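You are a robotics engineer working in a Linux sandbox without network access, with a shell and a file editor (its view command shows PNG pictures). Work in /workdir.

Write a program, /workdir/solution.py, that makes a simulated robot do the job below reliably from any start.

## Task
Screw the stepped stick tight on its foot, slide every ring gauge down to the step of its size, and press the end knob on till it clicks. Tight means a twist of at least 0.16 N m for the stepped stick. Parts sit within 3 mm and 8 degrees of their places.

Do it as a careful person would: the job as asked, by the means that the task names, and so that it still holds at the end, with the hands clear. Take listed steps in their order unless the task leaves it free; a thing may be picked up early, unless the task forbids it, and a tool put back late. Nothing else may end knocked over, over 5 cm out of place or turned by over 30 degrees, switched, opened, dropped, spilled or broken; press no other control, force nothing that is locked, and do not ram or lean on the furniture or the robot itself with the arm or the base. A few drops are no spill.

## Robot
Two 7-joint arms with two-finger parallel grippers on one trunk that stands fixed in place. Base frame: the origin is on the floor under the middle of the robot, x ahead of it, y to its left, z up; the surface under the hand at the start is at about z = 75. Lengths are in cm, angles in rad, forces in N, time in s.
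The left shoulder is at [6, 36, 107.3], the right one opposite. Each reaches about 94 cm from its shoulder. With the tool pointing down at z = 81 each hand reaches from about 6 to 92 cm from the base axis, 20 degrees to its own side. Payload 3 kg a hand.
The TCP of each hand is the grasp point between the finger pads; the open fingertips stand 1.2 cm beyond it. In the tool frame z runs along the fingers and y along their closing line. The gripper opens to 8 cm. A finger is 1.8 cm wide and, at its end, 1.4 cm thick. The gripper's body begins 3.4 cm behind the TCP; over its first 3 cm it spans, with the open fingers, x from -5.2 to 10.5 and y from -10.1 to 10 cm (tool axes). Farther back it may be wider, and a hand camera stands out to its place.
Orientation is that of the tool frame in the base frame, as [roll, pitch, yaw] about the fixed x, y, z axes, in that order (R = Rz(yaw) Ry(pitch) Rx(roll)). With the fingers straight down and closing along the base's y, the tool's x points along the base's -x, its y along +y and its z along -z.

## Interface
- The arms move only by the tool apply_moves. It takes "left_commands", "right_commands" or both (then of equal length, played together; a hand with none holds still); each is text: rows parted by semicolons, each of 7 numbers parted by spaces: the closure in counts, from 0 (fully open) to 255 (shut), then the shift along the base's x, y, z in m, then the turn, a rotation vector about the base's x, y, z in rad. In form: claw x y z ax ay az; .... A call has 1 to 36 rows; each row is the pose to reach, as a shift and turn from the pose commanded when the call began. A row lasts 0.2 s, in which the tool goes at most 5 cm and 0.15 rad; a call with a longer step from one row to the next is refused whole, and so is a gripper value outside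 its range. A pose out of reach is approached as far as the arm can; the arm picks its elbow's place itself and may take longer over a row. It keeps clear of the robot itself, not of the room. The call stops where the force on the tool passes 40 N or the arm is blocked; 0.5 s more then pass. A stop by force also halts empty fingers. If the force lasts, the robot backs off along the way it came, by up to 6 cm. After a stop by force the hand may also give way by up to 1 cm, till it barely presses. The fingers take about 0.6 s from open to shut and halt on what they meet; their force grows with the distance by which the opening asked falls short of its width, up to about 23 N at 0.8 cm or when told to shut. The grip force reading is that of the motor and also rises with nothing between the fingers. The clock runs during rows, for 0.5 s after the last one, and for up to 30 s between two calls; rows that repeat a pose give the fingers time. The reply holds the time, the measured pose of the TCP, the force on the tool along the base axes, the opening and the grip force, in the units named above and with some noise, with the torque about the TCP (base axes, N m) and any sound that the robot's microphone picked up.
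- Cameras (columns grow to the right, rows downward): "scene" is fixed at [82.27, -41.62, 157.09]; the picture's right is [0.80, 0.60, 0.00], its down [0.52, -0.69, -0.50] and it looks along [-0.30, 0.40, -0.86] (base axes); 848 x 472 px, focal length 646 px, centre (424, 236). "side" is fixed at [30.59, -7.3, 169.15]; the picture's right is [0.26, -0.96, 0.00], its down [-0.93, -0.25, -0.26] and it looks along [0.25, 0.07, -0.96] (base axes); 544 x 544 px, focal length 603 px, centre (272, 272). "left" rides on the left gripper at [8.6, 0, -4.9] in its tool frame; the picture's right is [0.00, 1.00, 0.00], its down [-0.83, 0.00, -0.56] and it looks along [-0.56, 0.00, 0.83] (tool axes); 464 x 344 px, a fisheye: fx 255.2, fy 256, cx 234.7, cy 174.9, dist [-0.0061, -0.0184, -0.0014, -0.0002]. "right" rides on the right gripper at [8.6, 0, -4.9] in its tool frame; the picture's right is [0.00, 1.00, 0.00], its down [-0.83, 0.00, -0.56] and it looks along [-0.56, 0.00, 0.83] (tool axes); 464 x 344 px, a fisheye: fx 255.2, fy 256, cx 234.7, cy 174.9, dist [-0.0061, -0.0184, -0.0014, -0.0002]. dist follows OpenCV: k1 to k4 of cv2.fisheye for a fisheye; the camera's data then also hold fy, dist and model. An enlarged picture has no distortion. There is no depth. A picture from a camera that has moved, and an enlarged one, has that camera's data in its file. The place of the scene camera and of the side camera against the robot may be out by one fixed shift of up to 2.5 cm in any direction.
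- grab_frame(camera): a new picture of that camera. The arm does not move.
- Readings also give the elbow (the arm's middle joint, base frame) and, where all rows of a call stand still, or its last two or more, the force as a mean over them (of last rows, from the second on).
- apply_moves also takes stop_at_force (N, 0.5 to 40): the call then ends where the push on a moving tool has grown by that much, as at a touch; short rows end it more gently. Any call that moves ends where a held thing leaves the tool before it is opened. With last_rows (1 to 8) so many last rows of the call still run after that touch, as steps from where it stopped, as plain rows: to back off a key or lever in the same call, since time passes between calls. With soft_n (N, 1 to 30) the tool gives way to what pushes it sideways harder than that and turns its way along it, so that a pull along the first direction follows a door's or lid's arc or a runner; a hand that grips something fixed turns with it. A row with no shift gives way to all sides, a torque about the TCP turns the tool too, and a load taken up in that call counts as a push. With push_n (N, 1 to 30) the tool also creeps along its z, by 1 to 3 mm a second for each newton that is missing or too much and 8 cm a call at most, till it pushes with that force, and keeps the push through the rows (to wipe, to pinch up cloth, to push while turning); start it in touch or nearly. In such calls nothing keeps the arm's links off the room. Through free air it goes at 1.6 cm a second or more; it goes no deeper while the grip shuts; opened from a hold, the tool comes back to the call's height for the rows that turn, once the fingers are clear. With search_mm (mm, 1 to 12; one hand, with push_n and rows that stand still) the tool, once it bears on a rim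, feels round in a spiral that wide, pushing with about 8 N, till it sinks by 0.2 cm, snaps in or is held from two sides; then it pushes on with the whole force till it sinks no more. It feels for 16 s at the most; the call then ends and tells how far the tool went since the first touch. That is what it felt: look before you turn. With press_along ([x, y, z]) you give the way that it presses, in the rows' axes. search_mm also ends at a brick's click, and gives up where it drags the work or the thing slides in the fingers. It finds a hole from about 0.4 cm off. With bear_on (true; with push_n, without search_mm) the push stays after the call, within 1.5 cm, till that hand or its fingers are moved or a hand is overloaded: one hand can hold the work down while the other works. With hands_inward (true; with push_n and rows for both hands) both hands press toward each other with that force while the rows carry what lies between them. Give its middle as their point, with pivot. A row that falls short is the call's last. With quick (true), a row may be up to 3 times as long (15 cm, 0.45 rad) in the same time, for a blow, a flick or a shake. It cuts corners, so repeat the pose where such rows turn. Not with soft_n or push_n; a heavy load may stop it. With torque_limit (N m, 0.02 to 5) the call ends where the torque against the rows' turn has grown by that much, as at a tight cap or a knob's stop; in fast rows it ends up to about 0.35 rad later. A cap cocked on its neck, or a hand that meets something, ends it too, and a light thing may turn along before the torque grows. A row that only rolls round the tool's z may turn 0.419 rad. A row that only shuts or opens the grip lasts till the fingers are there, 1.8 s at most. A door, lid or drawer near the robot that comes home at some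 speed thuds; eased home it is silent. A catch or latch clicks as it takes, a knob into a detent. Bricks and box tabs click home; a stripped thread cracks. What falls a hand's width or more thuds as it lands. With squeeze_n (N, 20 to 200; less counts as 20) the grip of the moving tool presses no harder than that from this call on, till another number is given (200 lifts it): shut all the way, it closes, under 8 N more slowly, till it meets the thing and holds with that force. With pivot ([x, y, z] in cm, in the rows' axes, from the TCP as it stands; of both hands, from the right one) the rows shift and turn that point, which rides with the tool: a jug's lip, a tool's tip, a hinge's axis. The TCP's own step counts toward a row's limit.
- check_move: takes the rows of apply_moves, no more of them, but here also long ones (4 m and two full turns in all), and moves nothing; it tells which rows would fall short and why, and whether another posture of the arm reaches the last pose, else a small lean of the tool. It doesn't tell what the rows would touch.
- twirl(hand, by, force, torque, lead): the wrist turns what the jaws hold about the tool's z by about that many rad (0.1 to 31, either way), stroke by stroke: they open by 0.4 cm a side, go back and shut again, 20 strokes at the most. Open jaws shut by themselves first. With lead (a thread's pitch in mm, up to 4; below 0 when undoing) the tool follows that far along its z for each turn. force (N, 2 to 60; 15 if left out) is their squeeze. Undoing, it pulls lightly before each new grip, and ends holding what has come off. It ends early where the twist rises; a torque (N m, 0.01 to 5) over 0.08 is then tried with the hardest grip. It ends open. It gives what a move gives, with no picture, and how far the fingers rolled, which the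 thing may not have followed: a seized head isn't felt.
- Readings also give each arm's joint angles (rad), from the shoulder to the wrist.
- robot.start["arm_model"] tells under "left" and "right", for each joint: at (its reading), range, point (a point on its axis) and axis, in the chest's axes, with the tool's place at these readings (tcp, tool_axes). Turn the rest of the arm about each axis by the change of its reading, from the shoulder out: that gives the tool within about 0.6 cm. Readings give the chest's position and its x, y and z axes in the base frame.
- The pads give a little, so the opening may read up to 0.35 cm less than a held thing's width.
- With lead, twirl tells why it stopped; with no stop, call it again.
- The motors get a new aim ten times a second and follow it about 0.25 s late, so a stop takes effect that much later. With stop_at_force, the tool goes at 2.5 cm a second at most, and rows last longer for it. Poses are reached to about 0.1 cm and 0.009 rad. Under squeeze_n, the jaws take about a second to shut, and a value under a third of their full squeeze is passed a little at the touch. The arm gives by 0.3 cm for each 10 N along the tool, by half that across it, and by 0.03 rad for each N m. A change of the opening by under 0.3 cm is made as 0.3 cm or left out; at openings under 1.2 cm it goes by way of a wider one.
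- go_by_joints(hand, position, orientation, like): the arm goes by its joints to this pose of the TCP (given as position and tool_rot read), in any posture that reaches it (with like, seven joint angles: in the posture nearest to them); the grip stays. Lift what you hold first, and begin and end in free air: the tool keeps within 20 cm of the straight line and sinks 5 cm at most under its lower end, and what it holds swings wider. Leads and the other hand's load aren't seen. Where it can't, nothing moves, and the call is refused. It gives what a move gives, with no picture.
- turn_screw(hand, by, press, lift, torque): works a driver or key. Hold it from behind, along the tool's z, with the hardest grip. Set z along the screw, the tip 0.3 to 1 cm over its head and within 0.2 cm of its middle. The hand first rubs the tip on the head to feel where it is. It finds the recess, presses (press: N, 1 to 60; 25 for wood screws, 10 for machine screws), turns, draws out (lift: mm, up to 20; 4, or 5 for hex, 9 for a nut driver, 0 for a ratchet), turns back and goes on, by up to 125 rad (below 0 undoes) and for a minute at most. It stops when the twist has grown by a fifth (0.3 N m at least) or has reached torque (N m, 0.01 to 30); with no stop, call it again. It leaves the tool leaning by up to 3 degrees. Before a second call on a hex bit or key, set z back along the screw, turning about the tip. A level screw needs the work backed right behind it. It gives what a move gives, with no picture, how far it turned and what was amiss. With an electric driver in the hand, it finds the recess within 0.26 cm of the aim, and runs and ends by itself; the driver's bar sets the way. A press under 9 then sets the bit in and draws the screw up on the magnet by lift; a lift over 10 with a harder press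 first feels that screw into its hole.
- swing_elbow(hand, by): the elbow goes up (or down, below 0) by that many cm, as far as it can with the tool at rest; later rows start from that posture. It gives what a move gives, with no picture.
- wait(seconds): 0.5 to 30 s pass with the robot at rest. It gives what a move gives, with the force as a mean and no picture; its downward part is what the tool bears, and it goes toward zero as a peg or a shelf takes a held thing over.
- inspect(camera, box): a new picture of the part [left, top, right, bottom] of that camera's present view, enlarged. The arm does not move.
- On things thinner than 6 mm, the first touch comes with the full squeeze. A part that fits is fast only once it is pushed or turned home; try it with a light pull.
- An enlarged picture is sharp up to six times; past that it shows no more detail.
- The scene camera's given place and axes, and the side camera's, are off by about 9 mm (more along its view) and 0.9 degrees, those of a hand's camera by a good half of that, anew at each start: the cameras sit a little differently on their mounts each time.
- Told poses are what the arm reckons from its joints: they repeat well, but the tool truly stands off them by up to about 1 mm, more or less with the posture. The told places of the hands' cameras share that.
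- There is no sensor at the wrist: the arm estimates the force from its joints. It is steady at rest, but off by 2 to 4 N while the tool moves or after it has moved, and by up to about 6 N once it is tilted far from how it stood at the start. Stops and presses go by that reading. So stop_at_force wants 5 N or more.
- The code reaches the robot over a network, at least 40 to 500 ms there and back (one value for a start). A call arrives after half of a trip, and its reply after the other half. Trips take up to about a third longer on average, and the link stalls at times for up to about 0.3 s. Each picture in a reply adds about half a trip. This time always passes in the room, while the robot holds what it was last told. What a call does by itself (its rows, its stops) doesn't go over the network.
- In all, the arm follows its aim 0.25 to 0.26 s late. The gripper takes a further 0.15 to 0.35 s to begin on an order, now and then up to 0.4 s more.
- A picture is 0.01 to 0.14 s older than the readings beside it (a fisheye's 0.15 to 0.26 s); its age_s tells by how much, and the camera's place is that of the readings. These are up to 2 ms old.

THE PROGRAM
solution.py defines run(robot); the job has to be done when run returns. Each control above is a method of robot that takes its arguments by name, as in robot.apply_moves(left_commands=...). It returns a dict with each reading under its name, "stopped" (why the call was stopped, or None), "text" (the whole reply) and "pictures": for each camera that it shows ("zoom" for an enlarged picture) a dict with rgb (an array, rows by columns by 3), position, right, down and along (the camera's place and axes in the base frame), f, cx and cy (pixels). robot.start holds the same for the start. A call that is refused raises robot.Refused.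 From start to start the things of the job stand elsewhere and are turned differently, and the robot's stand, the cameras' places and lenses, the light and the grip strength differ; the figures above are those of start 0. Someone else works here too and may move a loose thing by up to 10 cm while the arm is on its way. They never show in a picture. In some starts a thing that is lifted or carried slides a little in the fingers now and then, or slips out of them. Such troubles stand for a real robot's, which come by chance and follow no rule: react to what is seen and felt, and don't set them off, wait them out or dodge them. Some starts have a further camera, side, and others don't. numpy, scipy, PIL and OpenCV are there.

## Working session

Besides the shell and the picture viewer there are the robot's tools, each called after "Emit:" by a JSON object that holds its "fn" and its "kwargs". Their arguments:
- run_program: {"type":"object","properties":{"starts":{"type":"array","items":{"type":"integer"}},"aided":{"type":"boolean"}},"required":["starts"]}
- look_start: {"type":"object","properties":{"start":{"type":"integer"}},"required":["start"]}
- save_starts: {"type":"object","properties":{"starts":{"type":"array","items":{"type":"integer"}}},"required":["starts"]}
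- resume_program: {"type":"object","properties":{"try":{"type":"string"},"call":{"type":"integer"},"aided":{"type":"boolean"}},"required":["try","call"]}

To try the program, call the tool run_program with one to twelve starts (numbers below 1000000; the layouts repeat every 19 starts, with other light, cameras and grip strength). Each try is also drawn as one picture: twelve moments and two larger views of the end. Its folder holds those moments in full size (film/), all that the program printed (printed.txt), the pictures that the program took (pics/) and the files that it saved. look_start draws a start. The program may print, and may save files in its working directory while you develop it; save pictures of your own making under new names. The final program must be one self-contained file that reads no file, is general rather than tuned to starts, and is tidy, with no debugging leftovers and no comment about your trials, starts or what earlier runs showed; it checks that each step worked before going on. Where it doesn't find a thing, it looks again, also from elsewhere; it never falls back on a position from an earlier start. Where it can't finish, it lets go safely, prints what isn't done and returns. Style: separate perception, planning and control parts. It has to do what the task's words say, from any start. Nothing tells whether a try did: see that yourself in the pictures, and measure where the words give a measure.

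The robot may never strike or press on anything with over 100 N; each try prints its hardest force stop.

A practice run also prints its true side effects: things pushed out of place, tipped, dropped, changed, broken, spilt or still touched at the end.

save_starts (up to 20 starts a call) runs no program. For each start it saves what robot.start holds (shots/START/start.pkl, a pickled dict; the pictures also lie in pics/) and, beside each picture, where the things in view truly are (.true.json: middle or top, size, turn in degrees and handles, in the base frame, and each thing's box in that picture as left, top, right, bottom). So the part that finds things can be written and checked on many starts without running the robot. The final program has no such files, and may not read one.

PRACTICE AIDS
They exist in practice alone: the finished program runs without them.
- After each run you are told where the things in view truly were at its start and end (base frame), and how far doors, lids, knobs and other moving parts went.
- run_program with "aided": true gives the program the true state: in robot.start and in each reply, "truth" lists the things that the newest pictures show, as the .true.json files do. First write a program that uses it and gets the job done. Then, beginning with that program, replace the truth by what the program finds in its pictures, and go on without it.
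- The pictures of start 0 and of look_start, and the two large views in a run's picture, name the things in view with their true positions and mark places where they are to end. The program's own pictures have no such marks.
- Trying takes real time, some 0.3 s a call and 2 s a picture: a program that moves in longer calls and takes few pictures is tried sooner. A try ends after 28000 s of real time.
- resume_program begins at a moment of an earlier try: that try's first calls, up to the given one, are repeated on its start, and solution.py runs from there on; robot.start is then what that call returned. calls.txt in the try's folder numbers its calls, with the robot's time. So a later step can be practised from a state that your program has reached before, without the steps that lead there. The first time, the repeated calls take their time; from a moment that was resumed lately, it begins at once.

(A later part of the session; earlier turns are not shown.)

View /workdir/runs/032_start45/film.png

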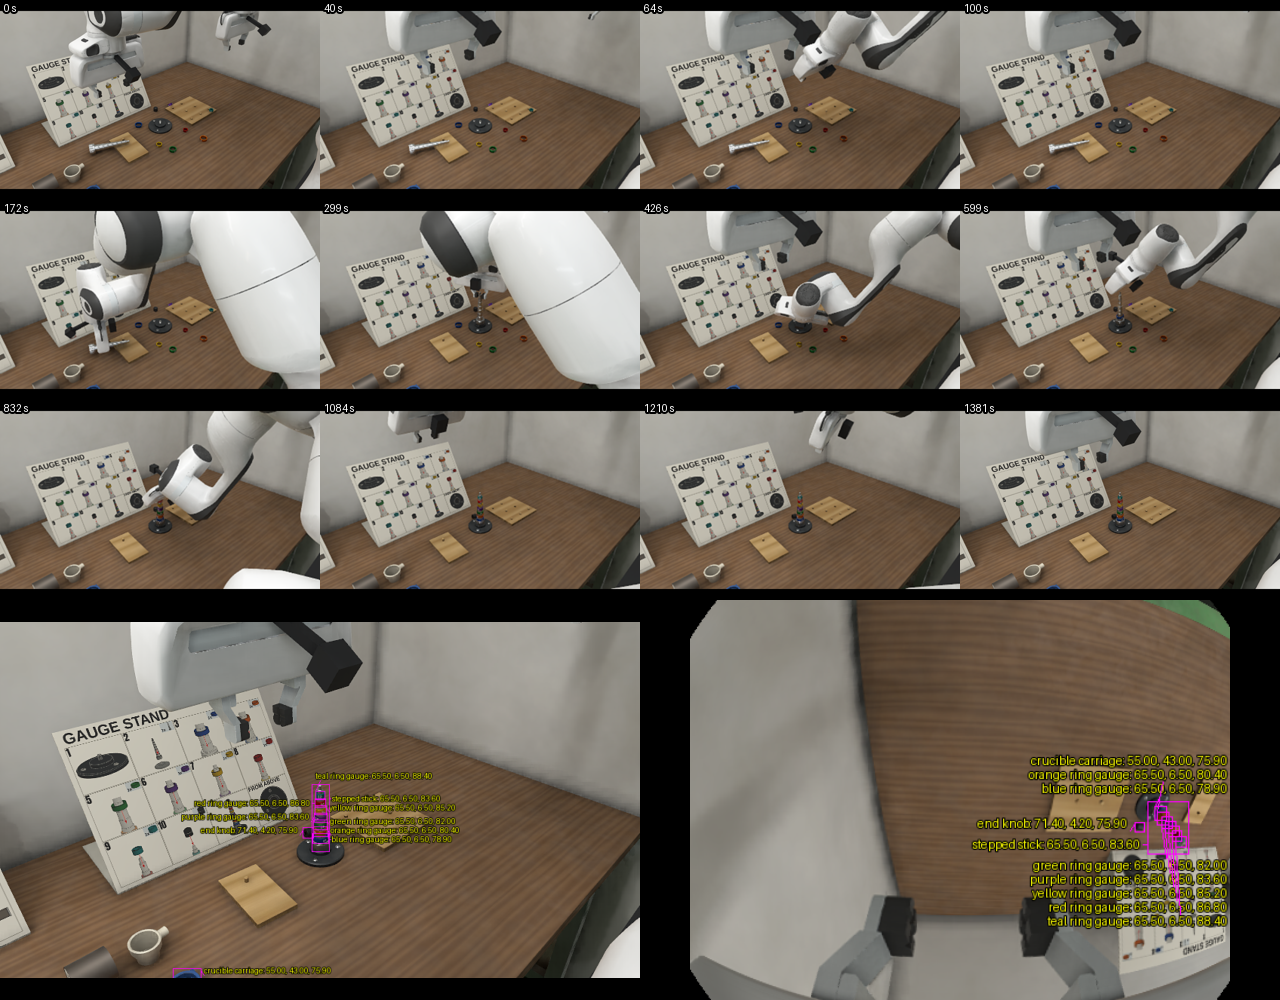

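```bash
cd /workdir/dev; grep -l 'left the tool' ../runs/*/printed.txt; grep -l 'thud' ../runs/*/printed.txt; sed -n '45,53p' ../runs/032_start45/printed.txt | cut -c1-200; cat p6_find.py
```

```text
../runs/023_start19/printed.txt
../runs/024_start21/printed.txt
../runs/027_start34/printed.txt
../runs/029_start29/printed.txt
../runs/032_start45/printed.txt
../runs/023_start19/printed.txt
../runs/029_start30/printed.txt
../runs/032_start45/printed.txt
  573 #267 slide_on_ring blue ring gauge
  573 #267 lead_down blue ring gauge
  606 #271      down 11.38 of 11.31  F [-1.6 -1.6  2.7] 
  609 #273      down 0.00 of -0.00  F [0.  0.9 2.7] 
  620 #278    find_on_stick p97 blue r 0.74 over -0.04 err[-0.04  0.   -0.09] tilt 1/0
  620 #278 slide_on_ring orange ring gauge
  620 #279 take_posture right [ 0.98  0.41 -0.37] -> [0.42 0.39 0.2 ] at [60.  2. 94.]
  639 #286    find_again p98 orange 0.84 moved[-0.02  0.03  0.  ] tilt 0.0 err[-0.02 -0.04  0.05] tilt 0/0
  645 #289    take left h10 t38 c1.8 w2.58 z76.57

# ======================================================================================================
# Perception: finding things on the table
# ======================================================================================================

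class Grid:
    """Cells over the table: rows run along x, columns along y."""

    CORNER, EXTENT = np.array([24.0, -78.0]), np.array([82.0, 156.0])

    def __init__(self, scale):
        self.scale = scale
        self.shape = tuple((self.EXTENT * scale).astype(int))

    def pixel_of(self, points):
        return ((np.asarray(points)[..., :2] - self.CORNER) * self.scale)[..., ::-1]

    def point_at(self, pixels, height=0.0):
        flat = np.asarray(pixels, float)[..., ::-1] / self.scale + self.CORNER
        return np.concatenate([flat, np.full(flat.shape[:-1] + (1,), TABLE + height)], axis=-1)

    def points(self, height=0.0):
        return self.point_at(np.moveaxis(np.indices(self.shape)[::-1], 0, -1), height)

    def disc(self, radius):
        size = 2 * round(radius * self.scale) + 1
        return cv2.getStructuringElement(cv2.MORPH_ELLIPSE, (size, size))


class Overview:
    """The pictures from one station, laid out on the table's plane. The later ones cover the earlier."""

    grid = Grid(8)

    def __init__(self, views):
        self.mount, self.eye, self.maps = views[0].mount, views[0].pose.p, {}
        self.rgb = np.zeros(self.grid.shape + (3,), np.float32)
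        points = self.grid.points()
        for view in views:
            pixels = view.project(points)
            seen = view.inside(pixels, 2)
            self.rgb[seen] = sample(view.rgb, pixels[seen]) * (USUAL_BRIGHTNESS / table_brightness(view))

    def pixel_of(self, points):
        """Where points above the table show."""
        rays = points - self.eye
        return self.grid.pixel_of(self.eye + rays * (TABLE - self.eye[2]) / rays[..., 2:])

    def point_at(self, pixel, height):
        """The point at a height above the table that shows at a pixel."""
        below = self.grid.point_at(pixel)
        return below + (self.eye - below) * height / (self.eye[2] - TABLE)


def dilated(mask, disc):
    return cv2.dilate(mask.astype(np.uint8), disc) > 0


def eroded(mask, disc):
    return cv2.erode(mask.astype(np.uint8), disc) > 0


def blobs(mask, least):
    """The pixels of each patch of a mask that has at least so many, the largest first."""
    _, labels, stats, _ = cv2.connectedComponentsWithStats(mask.astype(np.uint8))
    found = [np.argwhere(labels[top:top + height, left:left + width] == k)[:, ::-1] + (left, top)
             for k, (left, top, width, height, area) in enumerate(stats) if k and area >= least]
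    return sorted(found, key=len, reverse=True)


def peaks(score, least, apart, count):
    """The best pixels of a score map, so far apart."""
    score, found = np.array(score, np.float32), []
    while len(found) < count and score.max() > least:
        found.append(cv2.minMaxLoc(score)[3])
        cv2.circle(score, found[-1], int(apart), least - 1.0, -1)
    return found


def mean_between(image, inner, outer):
    """For each pixel of an overview's map the mean over the band between two radii about it."""
    reach = int(outer * Overview.grid.scale)
    radius = np.hypot(*np.mgrid[-reach:reach + 1, -reach:reach + 1]) / Overview.grid.scale
    band = ((radius >= inner) & (radius <= outer)).astype(np.float32)
    return cv2.filter2D(image.astype(np.float32), -1, band / band.sum())


@once_per_view
def on_table(overview):
    """Where the table shows, or something small that lies on it."""
    wood = eroded(looks_wooden(overview) > 0.5, overview.grid.disc(0.25))
    labels = ndimage.label(wood)[0]
    table = labels == np.argmax(np.bincount(labels[wood], minlength=2))
    bridged = dilated(table, overview.grid.disc(2.5))
    bridged[[0, -1]] = bridged[:, [0, -1]] = False
    return eroded(ndimage.binary_fill_holes(bridged), overview.grid.disc(2.2))


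def guess_foot(overviews):
    """The dark disc with wood around it."""
    scores = [mean_between(looks_dark(o), 0, 4.5) * mean_between(looks_wooden(o), 5.3, 6.5) * on_table(o)
              for o in overviews]
    overview, score = max(zip(overviews, scores), key=lambda pair: pair[1].max())
    for pixel in peaks(score, 0.35, 1, 1):
        return Part(FOOT, overview.point_at(pixel, 0.5) - 0.5 * UP, UP)
    return None


def guess_ring(overview, ring):
    grid, found = overview.grid, []
    tinted = (has_tint_of(overview, ring) > 0.5) & on_table(overview)
    joined = eroded(dilated(tinted, grid.disc(0.4)), grid.disc(0.4))
    for pixels in blobs(joined, 0.35 * grid.scale ** 2):
        centre, radius = cv2.minEnclosingCircle(pixels.astype(np.float32))
        if 0.55 * ring.radius < radius / grid.scale < ring.radius + 1.0:
            found.append(Part.around(ring, overview.point_at(centre, 0.7), UP))
    return found[:2]


def standing_out(image, radius):
    """By how much a spot of this radius is higher in a map than nearly all that is around it."""
    patch = mean_between(image, 0, 0.4)
    steps = (circle(radius + 1.0, 12)[:, :2] * Overview.grid.scale).astype(int)
    return mean_between(image, 0, radius) - np.sort([np.roll(patch, step, axis=(0, 1)) for step in steps], axis=0)[-3]


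def over_foot(overview, foot, rim):
    places = np.moveaxis(np.indices(overview.grid.shape)[::-1], 0, -1)
    return np.linalg.norm(places - overview.pixel_of(foot.at(0.5)), axis=-1) < (FOOT.radius + rim) * overview.grid.scale


def guess_knob(overview, foot):
    """Small dark grey spots. Over the foot, which is dark too, spots that are darker still."""
    apart = 2.5 * overview.grid.scale
    alone = standing_out(looks_dark(overview), 0.85) * on_table(overview)
    darker = standing_out(-np.log(np.clip(lightness(overview), 0.15, 1.0)), 0.85) * over_foot(overview, foot, 1.5)
    darker *= mean_between(looks_dark(overview), 0, 0.85) > 0.75
    return [Part.around(KNOB, overview.point_at(pixel, height), UP)
            for score, least, height in ((alone, 0.25, 1.0), (darker, 0.12, 1.6))
            for pixel in peaks(score, least, apart, 2)]


def guess_lying_stick(overview, foot):
    """Grey tapering streaks. Over the foot, which is grey too, only what is bright counts."""
    grey = ramp(off_wood(overview)[0], 0.08, 0.2) * ramp(np.linalg.norm(tint(overview), axis=-1), 0.38, 0.28)
    grey *= ramp(lightness(overview) - 0.7 * over_foot(overview, foot, 0.6), 0.4, 0.7)
    coarse = Grid(overview.grid.scale // 2)
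    grey, allowed = (cv2.resize(m.astype(np.float32), coarse.shape[::-1], interpolation=cv2.INTER_AREA)
                     for m in (grey, on_table(overview)))
    x, y = np.mgrid[-9 * coarse.scale:9 * coarse.scale + 1, -9 * coarse.scale:9 * coarse.scale + 1] / coarse.scale
    headings, scores = np.radians(np.arange(0, 360, 6)), []
    for heading in headings:
        height = x * np.cos(heading) + y * np.sin(heading) + STICK.length / 2
        outside = np.abs(y * np.cos(heading) - x * np.sin(heading)) - np.interp(height, *STICK.profile.T)
        outside = np.maximum(outside, np.abs(height - STICK.length / 2) - STICK.length / 2)
        body, around = outside < 0, (outside > 0.4) & (outside < 1.6)
        scores.append(cv2.filter2D(grey, -1, (body / body.sum() - 1.3 * around / around.sum()).astype(np.float32)))
    best = np.argmax(scores, axis=0)
    return [Part.around(STICK, overview.point_at(2 * np.array(pixel) + 0.5, 1.5), level(headings[best[pixel[::-1]]]))
            for pixel in peaks(np.max(scores, axis=0) * allowed, 0.15, 6 * coarse.scale, 2)]


def guess_standing_stick(overview):
    """The bright top of the collar, with the bright tip where it would show."""
    grid, metal = Grid(4), looks_metal(overview)
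    collar, tip = (sample(cv2.dilate(np.maximum(standing_out(metal, radius), 0), overview.grid.disc(leeway)),
                          overview.pixel_of(grid.points(height)))
                   for radius, leeway, height in ((1.6, 0.0, COLLAR), (0.7, 0.8, 13.4)))
    allowed = sample(on_table(overview).astype(np.float32), overview.pixel_of(grid.points()))
    return [Part(STICK, grid.point_at(pixel), UP) for pixel in peaks(collar * tip * allowed, 0.08, 3 * grid.scale, 1)]


def guess(overview, shape, foot):
    """Rough places where a loose part may be, the likeliest first."""
    if shape is STICK:
        return guess_lying_stick(overview, foot) + guess_standing_stick(overview)
    return guess_knob(overview, foot) if shape is KNOB else guess_ring(overview, shape)


def sharpest_views(views, point, radius):
    """For each place of a camera the view that shows a ball about a point largest."""
    best = {}
    for view in sorted(views, key=lambda view: view.focal):
        if view.inside(view.project(point), radius * view.scale_at(point)):
            best[tuple(np.round(view.told.p))] = view
    return list(best.values())


SETTLING = (0.9, 0.6, 0.35, 0.2, 0.12, 0.08)
EASING = (0.3, 0.25, 0.2, 0.15, 0.12, 0.1, 0.08)
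LEVEL = (1, 1, 0, 0, 0)
LOWEST_PROP = 0.68

# Tilt (degrees) and height of the middle of the lying stick, with either end on the table or on something low.
STICK_RESTS = [(96, 1.2), (90, 1.65), (101, 1.7), (85, 2.2), (96, 2.2)]


def lying_stick(rough, tilt, height):
    axis = np.sin(np.radians(tilt)) * unit(rough.axis * (1, 1, 0)) + np.cos(np.radians(tilt)) * UP
    return Part.around(STICK, np.append(rough.middle[:2], TABLE + height), axis)


def is_borne(stick, ground):
    """Whether a lying stick just touches the known ground on both sides of its point of balance."""
    heights = np.linspace(0.1, STICK.length - 0.1, 60)
    line = stick.at(heights[:, None])
    gaps = line[:, 2] - np.interp(heights, *STICK.profile.T) - ground.top_under(line, 0.0)
    return all(abs(gaps[side].min()) < 0.3 for side in (heights < STICK_BALANCE[0], heights > STICK_BALANCE[1]))


def settle_stick(rough, views, others):
    """The lying stick fitted to the views at its height and tilt, and how well it fits."""
    stick, _ = fit_part(rough, views, SETTLING[:3], (1, 1, 0, 0.2, 0), others)
    stick, _ = slide_to_shoulders(stick, views, 2.4)
    stick, share = fit_part(stick, views, SETTLING[2:], (1, 1, 0, 0.2, 0), others)
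    stick, plainness = slide_to_shoulders(stick, views, 0.8)
    return stick, np.sqrt(share * plainness)


def settle(rough, views, others, freedom):
    """A ring or the knob fitted to the views, and how well it fits. Shadows nearby easily lead the knob astray."""
    if rough.shape is not KNOB:
        return fit_part(rough, views, SETTLING, freedom, others)
    knob, share = best_of(fit_part(rough, views, reaches, freedom, others) for reaches in (SETTLING, EASING))
    body = knob.middle + 0.5 * np.vstack([np.eye(3), -np.eye(3)])
    return knob, share * np.mean([sample(looks_dark(view), view.project(body)) for view in views])


def flat_on(ground, part):
    """A part stood upright on what lies under it."""
    top = np.median(ground.top_under(part.middle + circle(0.8 * part.shape.radius, 12), 0.0))
    return Part(part.shape, np.append(part.middle[:2], top), UP)


def out_of_table(part):
    """A part lifted so far that none of it lies under the table's top."""
    depth = TABLE - part.frame.to_world(part.shape.sparse_surface)[:, 2].min()
    return replace(part, origin=part.origin + max(depth, 0.0) * UP)


def is_sunk(part, ground):
    """Whether a good share of a part would lie within the ground."""
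    points = part.frame.to_world(part.shape.sparse_surface)
    return np.mean(points[:, 2] < ground.top_under(points, 0.0) - 0.25) > 0.15


def other_ways_to_lie(rough):
    """How else a ring or the knob may lie about a rough place."""
    lift, leans = (0.0, [(0, 1), (94, 10)]) if rough.shape is KNOB else (0.2, [(0, 1), (30, 6), (60, 6), (88, 4)])
    return [Part.around(rough.shape, rough.middle + lift * UP, turn(np.radians(lean) * way) @ UP)
            for lean, count in leans for way in circle(1.0, count)]


def best_of(fits):
    return max(fits, key=lambda fit: fit[1], default=(None, 0.0))


def fit_near(rough, views, ground, others):
    """How a part lies near a rough place, and how well that fits the views."""
    views = sharpest_views(views, rough.middle, rough.shape.length / 2 + 1.0)
    if not views:
        return rough, 0.0
    if rough.shape is STICK and rough.lies:
        fits = [settle_stick(lying_stick(rough, *rest), views, others) for rest in STICK_RESTS]
        return best_of((stick, share if is_borne(stick, ground) else 0.8 * share) for stick, share in fits)
    flat = rough
    for _ in range(2):
        flat, share = settle(flat_on(ground, flat), views, others, LEVEL)
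    if share > 0.75 or rough.shape is STICK:
        return flat, share
    fits = [settle(way, views, others, (1, 1, 1, 0.5, 0.5)) for way in other_ways_to_lie(rough)]
    other, better = best_of((part, 0.0 if is_sunk(out_of_table(part), ground) else fit) for part, fit in fits)
    propped = other.lies or 2 * other.shape.radius * np.sin(other.tilt) > LOWEST_PROP
    differs = propped or other.middle[2] > flat.middle[2] + 0.5
    return (out_of_table(other), better) if differs and better > share + 0.08 else (flat, share)


def locate(roughs, views, ground, others):
    """The place near any of the rough ones where a part fits the views best, and how well it fits."""
    return best_of(fit_near(rough, views, ground, others) for k, rough in enumerate(roughs)
                   if all(np.linalg.norm(rough.origin - earlier.origin) > 0.6 for earlier in roughs[:k]))
```

```bash
cd /workdir/runs; for r in 023_start19 024_start21 027_start34 029_start29 029_start30; do echo == $r; grep -n -B4 -A7 -m1 -E 'left the tool|thud' $r/printed.txt | cut -c1-210; done
```

```text
== 023_start19
101-  907 #468    height_on_stick p150 ('teal r', 0.03)
102-  907 #468 put_on_knob 
103-  914 #472    find_again p151 end kn 0.85 moved[-0.02 -0.05  0.  ] tilt 0.0 err[-0.06  0.01  0.05] tilt 0/0
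104-  920 #475    take left h-20 t12 c0.5 w1.79 z76.41
105:  924 #478     apply_moves stopped in row 9 (left hand): the held thing left the tool; the commanded pose is now the measured one ['heard: thud']
106-Setback: the left arm was stopped: stopped in row 9 (left hand): the held thing left the tool; the commanded pose is now the measured one.
107-  924 #478 recover 
108-  928 #481 survey 
109-  946 #487    height_on_stick p152 ('end kn', 1.58)
110-  989 #512    read_scene p162 foot [65.46 -3.52 75.  ]  MISSING []
111-  989 #512 press_knob 
112- 1006 #516      down 3.04 of 3.20  F [ 0.5 -0.8  1.7] 
== 024_start21
9-  154 #118    find_again p48 steppe 0.44 moved[-0.06  0.13 -0.02] tilt 96.0 err[-0.17  0.   -0.02] tilt 96/96
10-  154 #118 mount_stick 
11-  158 #122    find_again p49 steppe 0.39 moved[-0.01 -0.09 -0.02] tilt 96.0 err[-0.12 -0.08 -0.03] tilt 96/96
12-  164 #125    take left h101 t108 c2.0 w1.09 z76.43
13:  166 #126     apply_moves stopped in row 7 (left hand): the held thing left the tool; the commanded pose is now the measured one []
14-Setback: the left arm was stopped: stopped in row 7 (left hand): the held thing left the tool; the commanded pose is now the measured one.
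15-  166 #126 recover 
16-  171 #129 survey 
17-  176 #133    stick_on_foot p50 None
18-  215 #181    read_scene p85 foot [60.45 -3.55 75.  ] step [40.5 21.  76.2] 96; blue [48.8  3.9 75.4] 0; oran [ 63.9 -21.2  76.4] 0; gree [ 58.3 -31.9  75.4] 0; purp [ 70.2 -12.4  75.4] 0; yell [ 70.6 -19.9 
19-  215 #181 mount_stick 
20-  239 #189    find_again p86 steppe 0.44 moved[-0.28 -0.04 -0.02] tilt 96.0 err[-0.07 -0.09 -0.01] tilt 96/96
== 027_start34
27-  423 #239    take None
28-  423 #239 mount_stick 
29-  428 #243    find_again p118 steppe 0.32 moved[-0.   -0.    0.07] tilt 96.0 err[-0.04 -0.43  0.08] tilt 96/96
30-  437 #246    take left h71 t96 c0.3 w1.30 z76.36
31:  449 #250     apply_moves stopped in row 12 (left hand): the held thing left the tool; the commanded pose is now the measured one []
32-Setback: the left arm was stopped: stopped in row 12 (left hand): the held thing left the tool; the commanded pose is now the measured one.
33-  449 #250 recover 
34-  455 #253 survey 
35-  462 #257    stick_on_foot p119 None
36-  528 #307    read_scene p156 foot [65.5  -8.56 75.  ] blue [59.7 -1.9 75.4] 0; oran [ 64.7 -33.5  76.4] 41; gree [ 57.2 -43.1  75.4] 0; purp [ 44.6 -22.9  75.4] 0; yell [ 61.2 -16.3  76.1] 39; red  [46.1 -4
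37-  528 #307 mount_stick 
38-Setback: the stepped stick is not to be seen.
== 029_start29
18-  204 #139 mount_stick 
19-  204 #139 put_aside stepped stick
20-  211 #143    find_again p55 steppe 0.38 moved[-0.07  0.06 -0.02] tilt 96.0 err[-0.04  0.03 -0.02] tilt 96/96
21-  218 #146    take left h-2 t-96 c0.1 w2.08 z76.82
22:  222 #149     apply_moves stopped in row 9 (left hand): the held thing left the tool; the commanded pose is now the measured one []
23-Setback: the left arm was stopped: stopped in row 9 (left hand): the held thing left the tool; the commanded pose is now the measured one.
24-  222 #149 recover 
25-  227 #152 survey 
26-  236 #156    stick_on_foot p56 None
27-  281 #206    read_scene p93 foot [70.48  6.53 75.  ] step [56.8 14.6 76.2] 96; blue [ 68.4 -27.2  75.4] 0; oran [ 55.4 -18.3  75.4] 0; gree [56.9  0.9 75.4] 0; purp [55.  -5.1 75.4] 0; yell [55.8 11.5 75.4]
28-  281 #206 mount_stick 
29-  317 #214    find_again p94 steppe 0.47 moved[ 0.   -0.14 -0.05] tilt 96.0 err[-0.02 -0.08 -0.05] tilt 96/96
== 029_start30
130- 1163 #654    axis_as_seen p234 [0.06 0.01 0.  ]
131- 1166 #656      down 0.89 of 0.85  F [ 1.2  0.8 -0.1] over 1.21
132- 1185 #657     apply_moves stopped in row 2 (left hand): it sank and bears again, or is held from two sides; the commanded pose is now the measured one []
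133- 1185 #657    feel_down ['the left tool went since the first touch: [1.3, -0.45, -4.48]', 'stopped in row 2 (left hand): it sank and bears again, or is held from two sides; the commanded pose is now the mea
134: 1186 #658     apply_moves None ['heard: thud']
135- 1194 #662    find_on_stick p235 end kn 0.00 over -0.32 err[-9.73 -4.16 14.38] tilt 0/98
136-Setback: the knob is not on the stick.
137- 1194 #662 recover 
138- 1197 #665 survey 
139- 1202 #669    find_on_stick p236 end kn 0.26 over 0.52 err[-9.73 -4.15 15.22] tilt 0/98
140- 1234 #691    read_scene p246 foot [65.47  6.44 75.  ]  MISSING []
141- 1234 #691 press_knob 
```

```bash
cd /workdir/dev; cat p3_view.py p5_fit.py
```

```text
# ======================================================================================================
# Perception: pictures and parts
# ======================================================================================================

class Mount:
    """How a camera truly sits against its told place, and the colour cast of its pictures.

    offset is what the arm that carries it must add to its told positions to agree with the other arm."""

    def __init__(self):
        self.error = np.zeros(6)
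        self.offset = np.zeros(3)
        self.cast = np.zeros(2)

    def correct(self, told, extra=0.0):
        error = self.error + extra
        return Pose(told.to_world(error[:3]) + self.offset, told.R @ turn(error[3:]))


def camera_pose(picture):
    axes = np.array([picture["right"], picture["down"], picture["along"]], float).T
    return Pose(np.array(picture["position"], float), Rotation.from_matrix(axes).as_matrix())


class View:
    """A picture without distortion, and its camera."""

    def __init__(self, rgb, told, focal, centre, mount):
        self.rgb, self.told, self.focal, self.mount = rgb, told, focal, mount
        self.centre = np.array(centre, float) - 0.5
        self.size = np.array(rgb.shape[1::-1])
        self.maps = {}

    @property
    def pose(self):
        return self.mount.correct(self.told)

    def project(self, points, pose=None):
        local = (pose or self.pose).to_local(points)
        flat, depth = local[..., :2], local[..., 2:]
        return np.where(depth > 0.5, flat / np.maximum(depth, 0.5), 50.0) * self.focal + self.centre

    def rays(self, pixels):
        image = (np.asarray(pixels, float) - self.centre) / self.focal
        return unit(np.concatenate([image, np.ones(image.shape[:-1] + (1,))], axis=-1)) @ self.pose.R.T

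    def at_height(self, pixels, z):
        rays, eye = self.rays(pixels), self.pose.p
        return eye + rays * ((z - eye[2]) / np.minimum(rays[..., 2:], -1e-3))

    def inside(self, pixels, border=0):
        return np.all((pixels >= border) & (pixels <= self.size - 1 - border), axis=-1)

    def scale_at(self, point):
        """Pixels to the cm at a point."""
        return self.focal / self.pose.to_local(point)[2]


def once_per_view(make):
    """Keep the latest map that a function has made of a view with that view."""
    @functools.wraps(make)
    def kept(view, *arguments):
        if make not in view.maps or view.maps[make][0] != arguments:
            view.maps[make] = arguments, make(view, *arguments)
        return view.maps[make][1]
    return kept


def sample(image, pixels):
    """The image's values at any array of pixel places."""
    pixels = np.asarray(pixels, np.float32)
    flat = pixels.reshape(-1, 2)
    padded = np.resize(flat, (-(-len(flat) // 1024), 1024, 2))
    values = cv2.remap(image, padded, None, cv2.INTER_LINEAR, borderMode=cv2.BORDER_REPLICATE)
    return values.reshape((-1,) + image.shape[2:])[:len(flat)].reshape(pixels.shape[:-1] + image.shape[2:])


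@dataclass(frozen=True)
class Part:
    """A turned part at a place: its shape, the middle of its lower end and its axis."""
    shape: Shape
    origin: np.ndarray
    axis: np.ndarray

    @classmethod
    def around(cls, shape, middle, axis):
        return cls(shape, middle - axis * shape.length / 2, axis)

    def at(self, height):
        return self.origin + height * self.axis

    @property
    def middle(self):
        return self.at(self.shape.length / 2)

    @property
    def tilt(self):
        return angle_between(self.axis, UP)

    @property
    def lies(self):
        return self.tilt > 0.6

    @property
    def frame(self):
        return Pose(self.origin, np.array([*across(self.axis), self.axis]).T)

    def flipped(self):
        return Part.around(self.shape, self.middle, -self.axis)

    def moved(self, change):
        """Shifted by the first three numbers and leaned about its middle by the last two."""
        return Part.around(self.shape, self.middle + change[:3], unit(self.axis + change[3:] @ across(self.axis)))

    def seen_from(self, pose):
        return Part(self.shape, pose.to_local(self.origin), self.axis @ pose.R)

    def carried_by(self, pose):
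        return Part(self.shape, pose.to_world(self.origin), pose.R @ self.axis)

    def hit_by(self, starts, rays):
        """Which of the rays meet the part."""
        frame = self.frame
        starts, rays = frame.to_local(starts)[..., None, :], (rays @ frame.R)[..., None, :]
        z, dz = starts[..., 2], np.where(np.abs(rays[..., 2]) < 1e-6, 1e-6, rays[..., 2])
        a, b, c = (np.sum((u * v)[..., :2], axis=-1) for u, v in ((rays, rays), (rays, starts), (starts, starts)))
        low, high, r_low, r_high = self.shape.slabs.T
        enter, leave = np.maximum(np.sort([(low - z) / dz, (high - z) / dz], axis=0), 0)
        slope = (r_high - r_low) / (high - low)
        r, dr = r_low + slope * (z - low), slope * dz
        A, B, C = a - dr ** 2, b - r * dr, c - r ** 2
        nearest = np.clip(-B / np.where(np.abs(A) < 1e-9, 1e-9, A), enter, leave)
        within = np.any([(A * t + 2 * B) * t + C < 0 for t in (enter, leave, nearest)], axis=0)
        beside_bore = np.any([(a * t + 2 * b) * t + c > self.shape.bore ** 2 for t in (enter, leave)], axis=0)
        return np.any(within & beside_bore & (leave > enter), axis=-1)

    def rim_points(self, rims, spacing):
        """Points on rims, the rim's direction at each, and the direction that leads off the material."""
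        frame = self.frame
        circles = [circle(1.0, int(np.clip(6.3 * radius / spacing, 16, 120))) @ frame.R.T for _, radius in rims]
        points = np.vstack([self.at(z) + radius * out for (z, radius), out in zip(rims, circles)])
        off = np.vstack([out * (-1 if radius == self.shape.bore else 1) for (_, radius), out in zip(rims, circles)])
        return points, np.cross(self.axis, off), off

    def silhouette(self, eye, spacing=0.12):
        """Points of the part's outline as seen from the eye, and the outward direction at each."""
        start = eye - self.origin
        height = start @ self.axis
        distance = max(np.linalg.norm(start - height * self.axis), 1e-6)
        toward = unit(start - height * self.axis)
        holes = [(0, self.shape.bore), (self.shape.length, self.shape.bore)] if self.shape.bore else []
        points, tangents, _ = ([rows] for rows in self.rim_points([*self.shape.profile, *holes], spacing))
        for low, high, r_low, r_high in self.shape.slabs:
            slope = (r_high - r_low) / (high - low)
            cosine = (r_low + slope * (height - low)) / distance
            count = int((high - low) * distance / np.linalg.norm(start) / spacing)
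            if abs(cosine) < 1 and count:
                z = low + (high - low) * (np.arange(count)[:, None] + 0.5) / count
                for sign in (1, -1):
                    out = cosine * toward + sign * np.sqrt(1 - cosine ** 2) * np.cross(self.axis, toward)
                    points.append(self.origin + z * self.axis + (r_low + slope * (z - low)) * out)
                    tangents.append(np.tile(self.axis + slope * out, (count, 1)))
        points, tangents = np.vstack(points), np.vstack(tangents)
        normals = unit(np.cross(points - eye, tangents))
        ahead, behind = (self.hit_by(eye, unit(points + nudge * normals - eye)) for nudge in (0.004, -0.004))
        normals[ahead] *= -1
        return points[ahead != behind], normals[ahead != behind]

    def visible_rims(self, eye, rims, spacing=0.12):
        """The points of these rims that the eye sees, and the direction off the material at each."""
        points, tangents, off = self.rim_points(rims, spacing)
        back = unit(eye - points)
        normals = unit(np.cross(back, tangents))
        normals *= np.sign(np.sum(normals * off, axis=1))[:, None]
        seen = ~self.hit_by(points + 0.01 * back + 0.005 * off, back)
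        return points[seen], normals[seen]

# ======================================================================================================
# Perception: fitting a part to the edges in pictures
# ======================================================================================================

def expected_edges(part, eye):
    """Where the part should show edges, and the direction off the part at each."""
    shape = part.shape
    if shape is STICK and not part.lies:
        # Upright, its sides mirror the table; only the collar's top and the chamfers stand out.
        return part.visible_rims(eye, [(low, wide) for low, _, wide, narrow in shape.slabs if narrow < wide])
    points, outward = part.silhouette(eye)
    if shape.bore:
        face = shape.length if (eye - part.middle) @ part.axis > 0 else 0.0
        rim, off = part.visible_rims(eye, [(face, shape.radius), (face, shape.bore)])
        far = np.abs((points - part.at(face)) @ part.axis) > 0.01
        points, outward = np.vstack([points[far], rim]), np.vstack([outward[far], off])
    return points, outward


@dataclass
class Edges:
    """Points of a part (in its own frame) with the picture's edges found for them."""
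    view: View
    local: np.ndarray
    pixels: np.ndarray
    normals: np.ndarray
    scale: float
    sought: int

    def misses(self, frame, camera):
        """How far each point lies from its edge, in cm at the part."""
        shown = self.view.project(frame.to_world(self.local), camera)
        return np.sum((shown - self.pixels) * self.normals, axis=1) / self.scale


def outline_strength(view, shape, lines):
    """Along rows of pixels, but for three at each end: how much a place is like the part's edge, and its contrast."""
    colour, like = sample(smooth(view), lines), sample(looks_like(view, shape), lines)
    contrast = np.linalg.norm(colour[:, 4:-2] - colour[:, 2:-4], axis=-1)
    leaving = np.clip(like[:, :-6] + like[:, 1:-5] - like[:, 5:-1] - like[:, 6:], 0, None) / 2
    return contrast / (contrast + np.minimum(25, 0.25 * colour[:, 3:-3].max(axis=-1))) * leaving, contrast


def groove_strength(view, shape, lines):
    """The same for a thin line, dark or bright, within the part."""
    light = np.log(sample(lightness(view), lines) + 0.05)
    before, after = light[:, :-6], light[:, 6:]
    line = np.clip(np.abs(light[:, 3:-3] - (before + after) / 2) - np.abs(after - before) / 2, 0, None)
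    return line * sample(looks_dark(view), lines[:, 3:-3]), line


def features(part, eye):
    """What is to be sought of a part: points, the direction across the line at each, and how to tell that line."""
    yield *expected_edges(part, eye), outline_strength
    if part.shape is KNOB:
        yield *part.visible_rims(eye, [(KNOB_GROOVE, KNOB.radius)], spacing=0.07), groove_strength


def find_edges(view, part, feature, reach, others):
    """Seek a feature in the picture within reach of each place where it is expected and no other part hides it."""
    camera, scale = view.pose, view.scale_at(part.middle)
    points, outward, strength = feature
    pixels = view.project(points, camera)
    normals = unit(view.project(points + 0.02 * outward, camera) - pixels)
    keep = view.inside(pixels, 4)
    for other in others:
        keep &= ~other.hit_by(points, unit(camera.p - points))
    points, pixels, normals = points[keep], pixels[keep], normals[keep]
    if len(points) < 8:
        return None
    span = int(np.ceil(max(2.0, reach * scale)))
    offsets = np.arange(-span - 3, span + 4)
    score, contrast = strength(view, part.shape, pixels[:, None] + offsets[:, None] * normals[:, None])
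    score = score * np.exp(-0.5 * (offsets[3:-3] / span) ** 2)
    best, rows = score.argmax(axis=1), np.arange(len(points))
    found = score[rows, best] > 0.04
    padded = np.pad(contrast, ((0, 0), (2, 2)))
    best = best + 1 + np.argmax([padded[rows, best + k] for k in (1, 2, 3)], axis=0)
    before, peak, after = (padded[rows, best + k] for k in (-1, 0, 1))
    fine = np.clip((after - before) / (2 * np.maximum(2 * peak - before - after, 1e-6)), -1, 1)
    pixels = pixels + (best - 2 - span + fine)[:, None] * normals
    return Edges(view, part.frame.to_local(points[found]), pixels[found], normals[found], scale, len(points))


def fit_part(part, views, reaches, freedom=(1, 1, 1, 0.5, 0.5), others=(), mount=None):
    """Move the part till it lies on the edges in all views, seeking them ever nearer (reaches).

    freedom is how far each of its three shifts and two leans may be off (0: not at all). With a mount, the
    camera's error is fitted along. Gives the part, and the share of its expected edges that were met."""
    first, share = part, 0.0
    spread = np.concatenate([freedom, [0.5, 0.5, 1.0] + [0.012] * 3 if mount else np.zeros(6)])
    free = np.flatnonzero(spread)
    for reach in reaches:
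        edges = [e for view in views for feature in features(part, view.pose.p)
                 if (e := find_edges(view, part, feature, reach, others))]
        if sum(len(e.pixels) for e in edges) < 10:
            return part, 0.0
        frame, middle, sideways = part.frame, part.middle, np.array(across(part.axis))
        so_far = np.concatenate([middle - first.middle, sideways @ (part.axis - first.axis),
                                 mount.error if mount else np.zeros(6)])

        def misses(change):
            lean = turn(np.cross(part.axis, change[3:5] @ sideways))
            moved = Pose(middle + change[:3] + lean @ (frame.p - middle), lean @ frame.R)
            return np.concatenate([e.misses(moved, e.view.mount.correct(e.view.told, change[5:])) for e in edges])

        miss = misses(np.zeros(11))
        J = np.array([(misses(np.eye(11)[k] * 1e-4) - miss) / 1e-4 for k in free]).T
        grain = np.concatenate([np.full(len(e.pixels), max(0.012, 0.7 / e.scale)) for e in edges])
        step = np.zeros(len(free))
        for width in (1.0, 0.5, 0.3, 0.2, 0.2):
            noise = np.maximum(grain, reach * width)
            weight = 0.1 / (1 + ((miss + J @ step) / noise) ** 2) ** 2 / noise ** 2
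            step = -np.linalg.solve(J.T @ (J * weight[:, None]) + np.diag(spread[free] ** -2.0),
                                    J.T @ (weight * miss) + so_far[free] / spread[free] ** 2)
        change = np.zeros(11)
        change[free] = step
        part = part.moved(change[:5])
        if mount:
            mount.error = mount.error + change[5:]
        share = np.sum(np.abs(miss + J @ step) < np.clip(2 * grain, 0.04, 0.1)) / sum(e.sought for e in edges)
    return part, float(share)


def marks_along(stick, view, heights):
    """At each height of a lying stick: how much it shows a line right across, a printed number, and metal."""
    toward = unit(np.cross(stick.axis, np.cross(view.pose.p - stick.middle, stick.axis)))
    front = turn(np.outer(np.linspace(-1.1, 1.1, 31), stick.axis)) @ toward
    radii = np.interp(heights, *STICK.profile.T)
    pixels = view.project(stick.at(heights[:, None, None]) + radii[:, None, None] * front)
    light = np.log(sample(lightness(view), pixels) + 0.05)
    line = np.quantile(np.abs(light - ndimage.median_filter(light, (9, 1))), 0.45, axis=1)
    dark = np.sort(ndimage.grey_closing(light, (15, 1)) - light, axis=1)
    marks = (ndimage.gaussian_filter1d(ramp(line, 0, 0.1), 1.0),
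             ndimage.uniform_filter1d(ramp(dark[:, -8:].mean(axis=1) - dark[:, 12], 0, 0.25), 9),
             sample(looks_metal(view), pixels[:, 7:-7]).mean(axis=1))
    return np.where(view.inside(pixels).all(axis=1), marks, np.nan)


def slide_to_shoulders(stick, views, reach):
    """Move a lying stick along its axis till its shoulders and the numbers under them lie where the views show them.

    Gives the stick, and how plainly these and both ends show there (0 to 1)."""
    heights, shifts = np.arange(-4.0, STICK.length + 4.0, 0.04), np.arange(-reach, reach, 0.04)
    shoulders = COLLAR + STEP * np.arange(1, STEP_COUNT + 1)

    def read(values, places):
        return np.interp(np.add.outer(shifts, places), heights, values)

    steps, ends = [], []
    for view in views:
        line, number, metal = marks_along(stick, view, heights)
        steps.append(read(line, shoulders - 0.05) + read(number, shoulders - 0.36) - read(number, shoulders - 1.1))
        ends += [read(metal, [0.3, 0.8]) - read(metal, [-0.6, -1.1]),
                 read(metal, [13.2, 13.6]) - read(metal, [14.4, 14.9])]
    steps, ends = (np.ma.masked_invalid(np.hstack(rows)).mean(axis=1).filled(0) for rows in (steps, ends))
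    score = np.clip(0.1 + 0.7 * steps, 0.05, None) * np.clip(0.3 + ends, 0.1, 1.0)
    return replace(stick, origin=stick.at(shifts[score.argmax()])), float(score.max())
```

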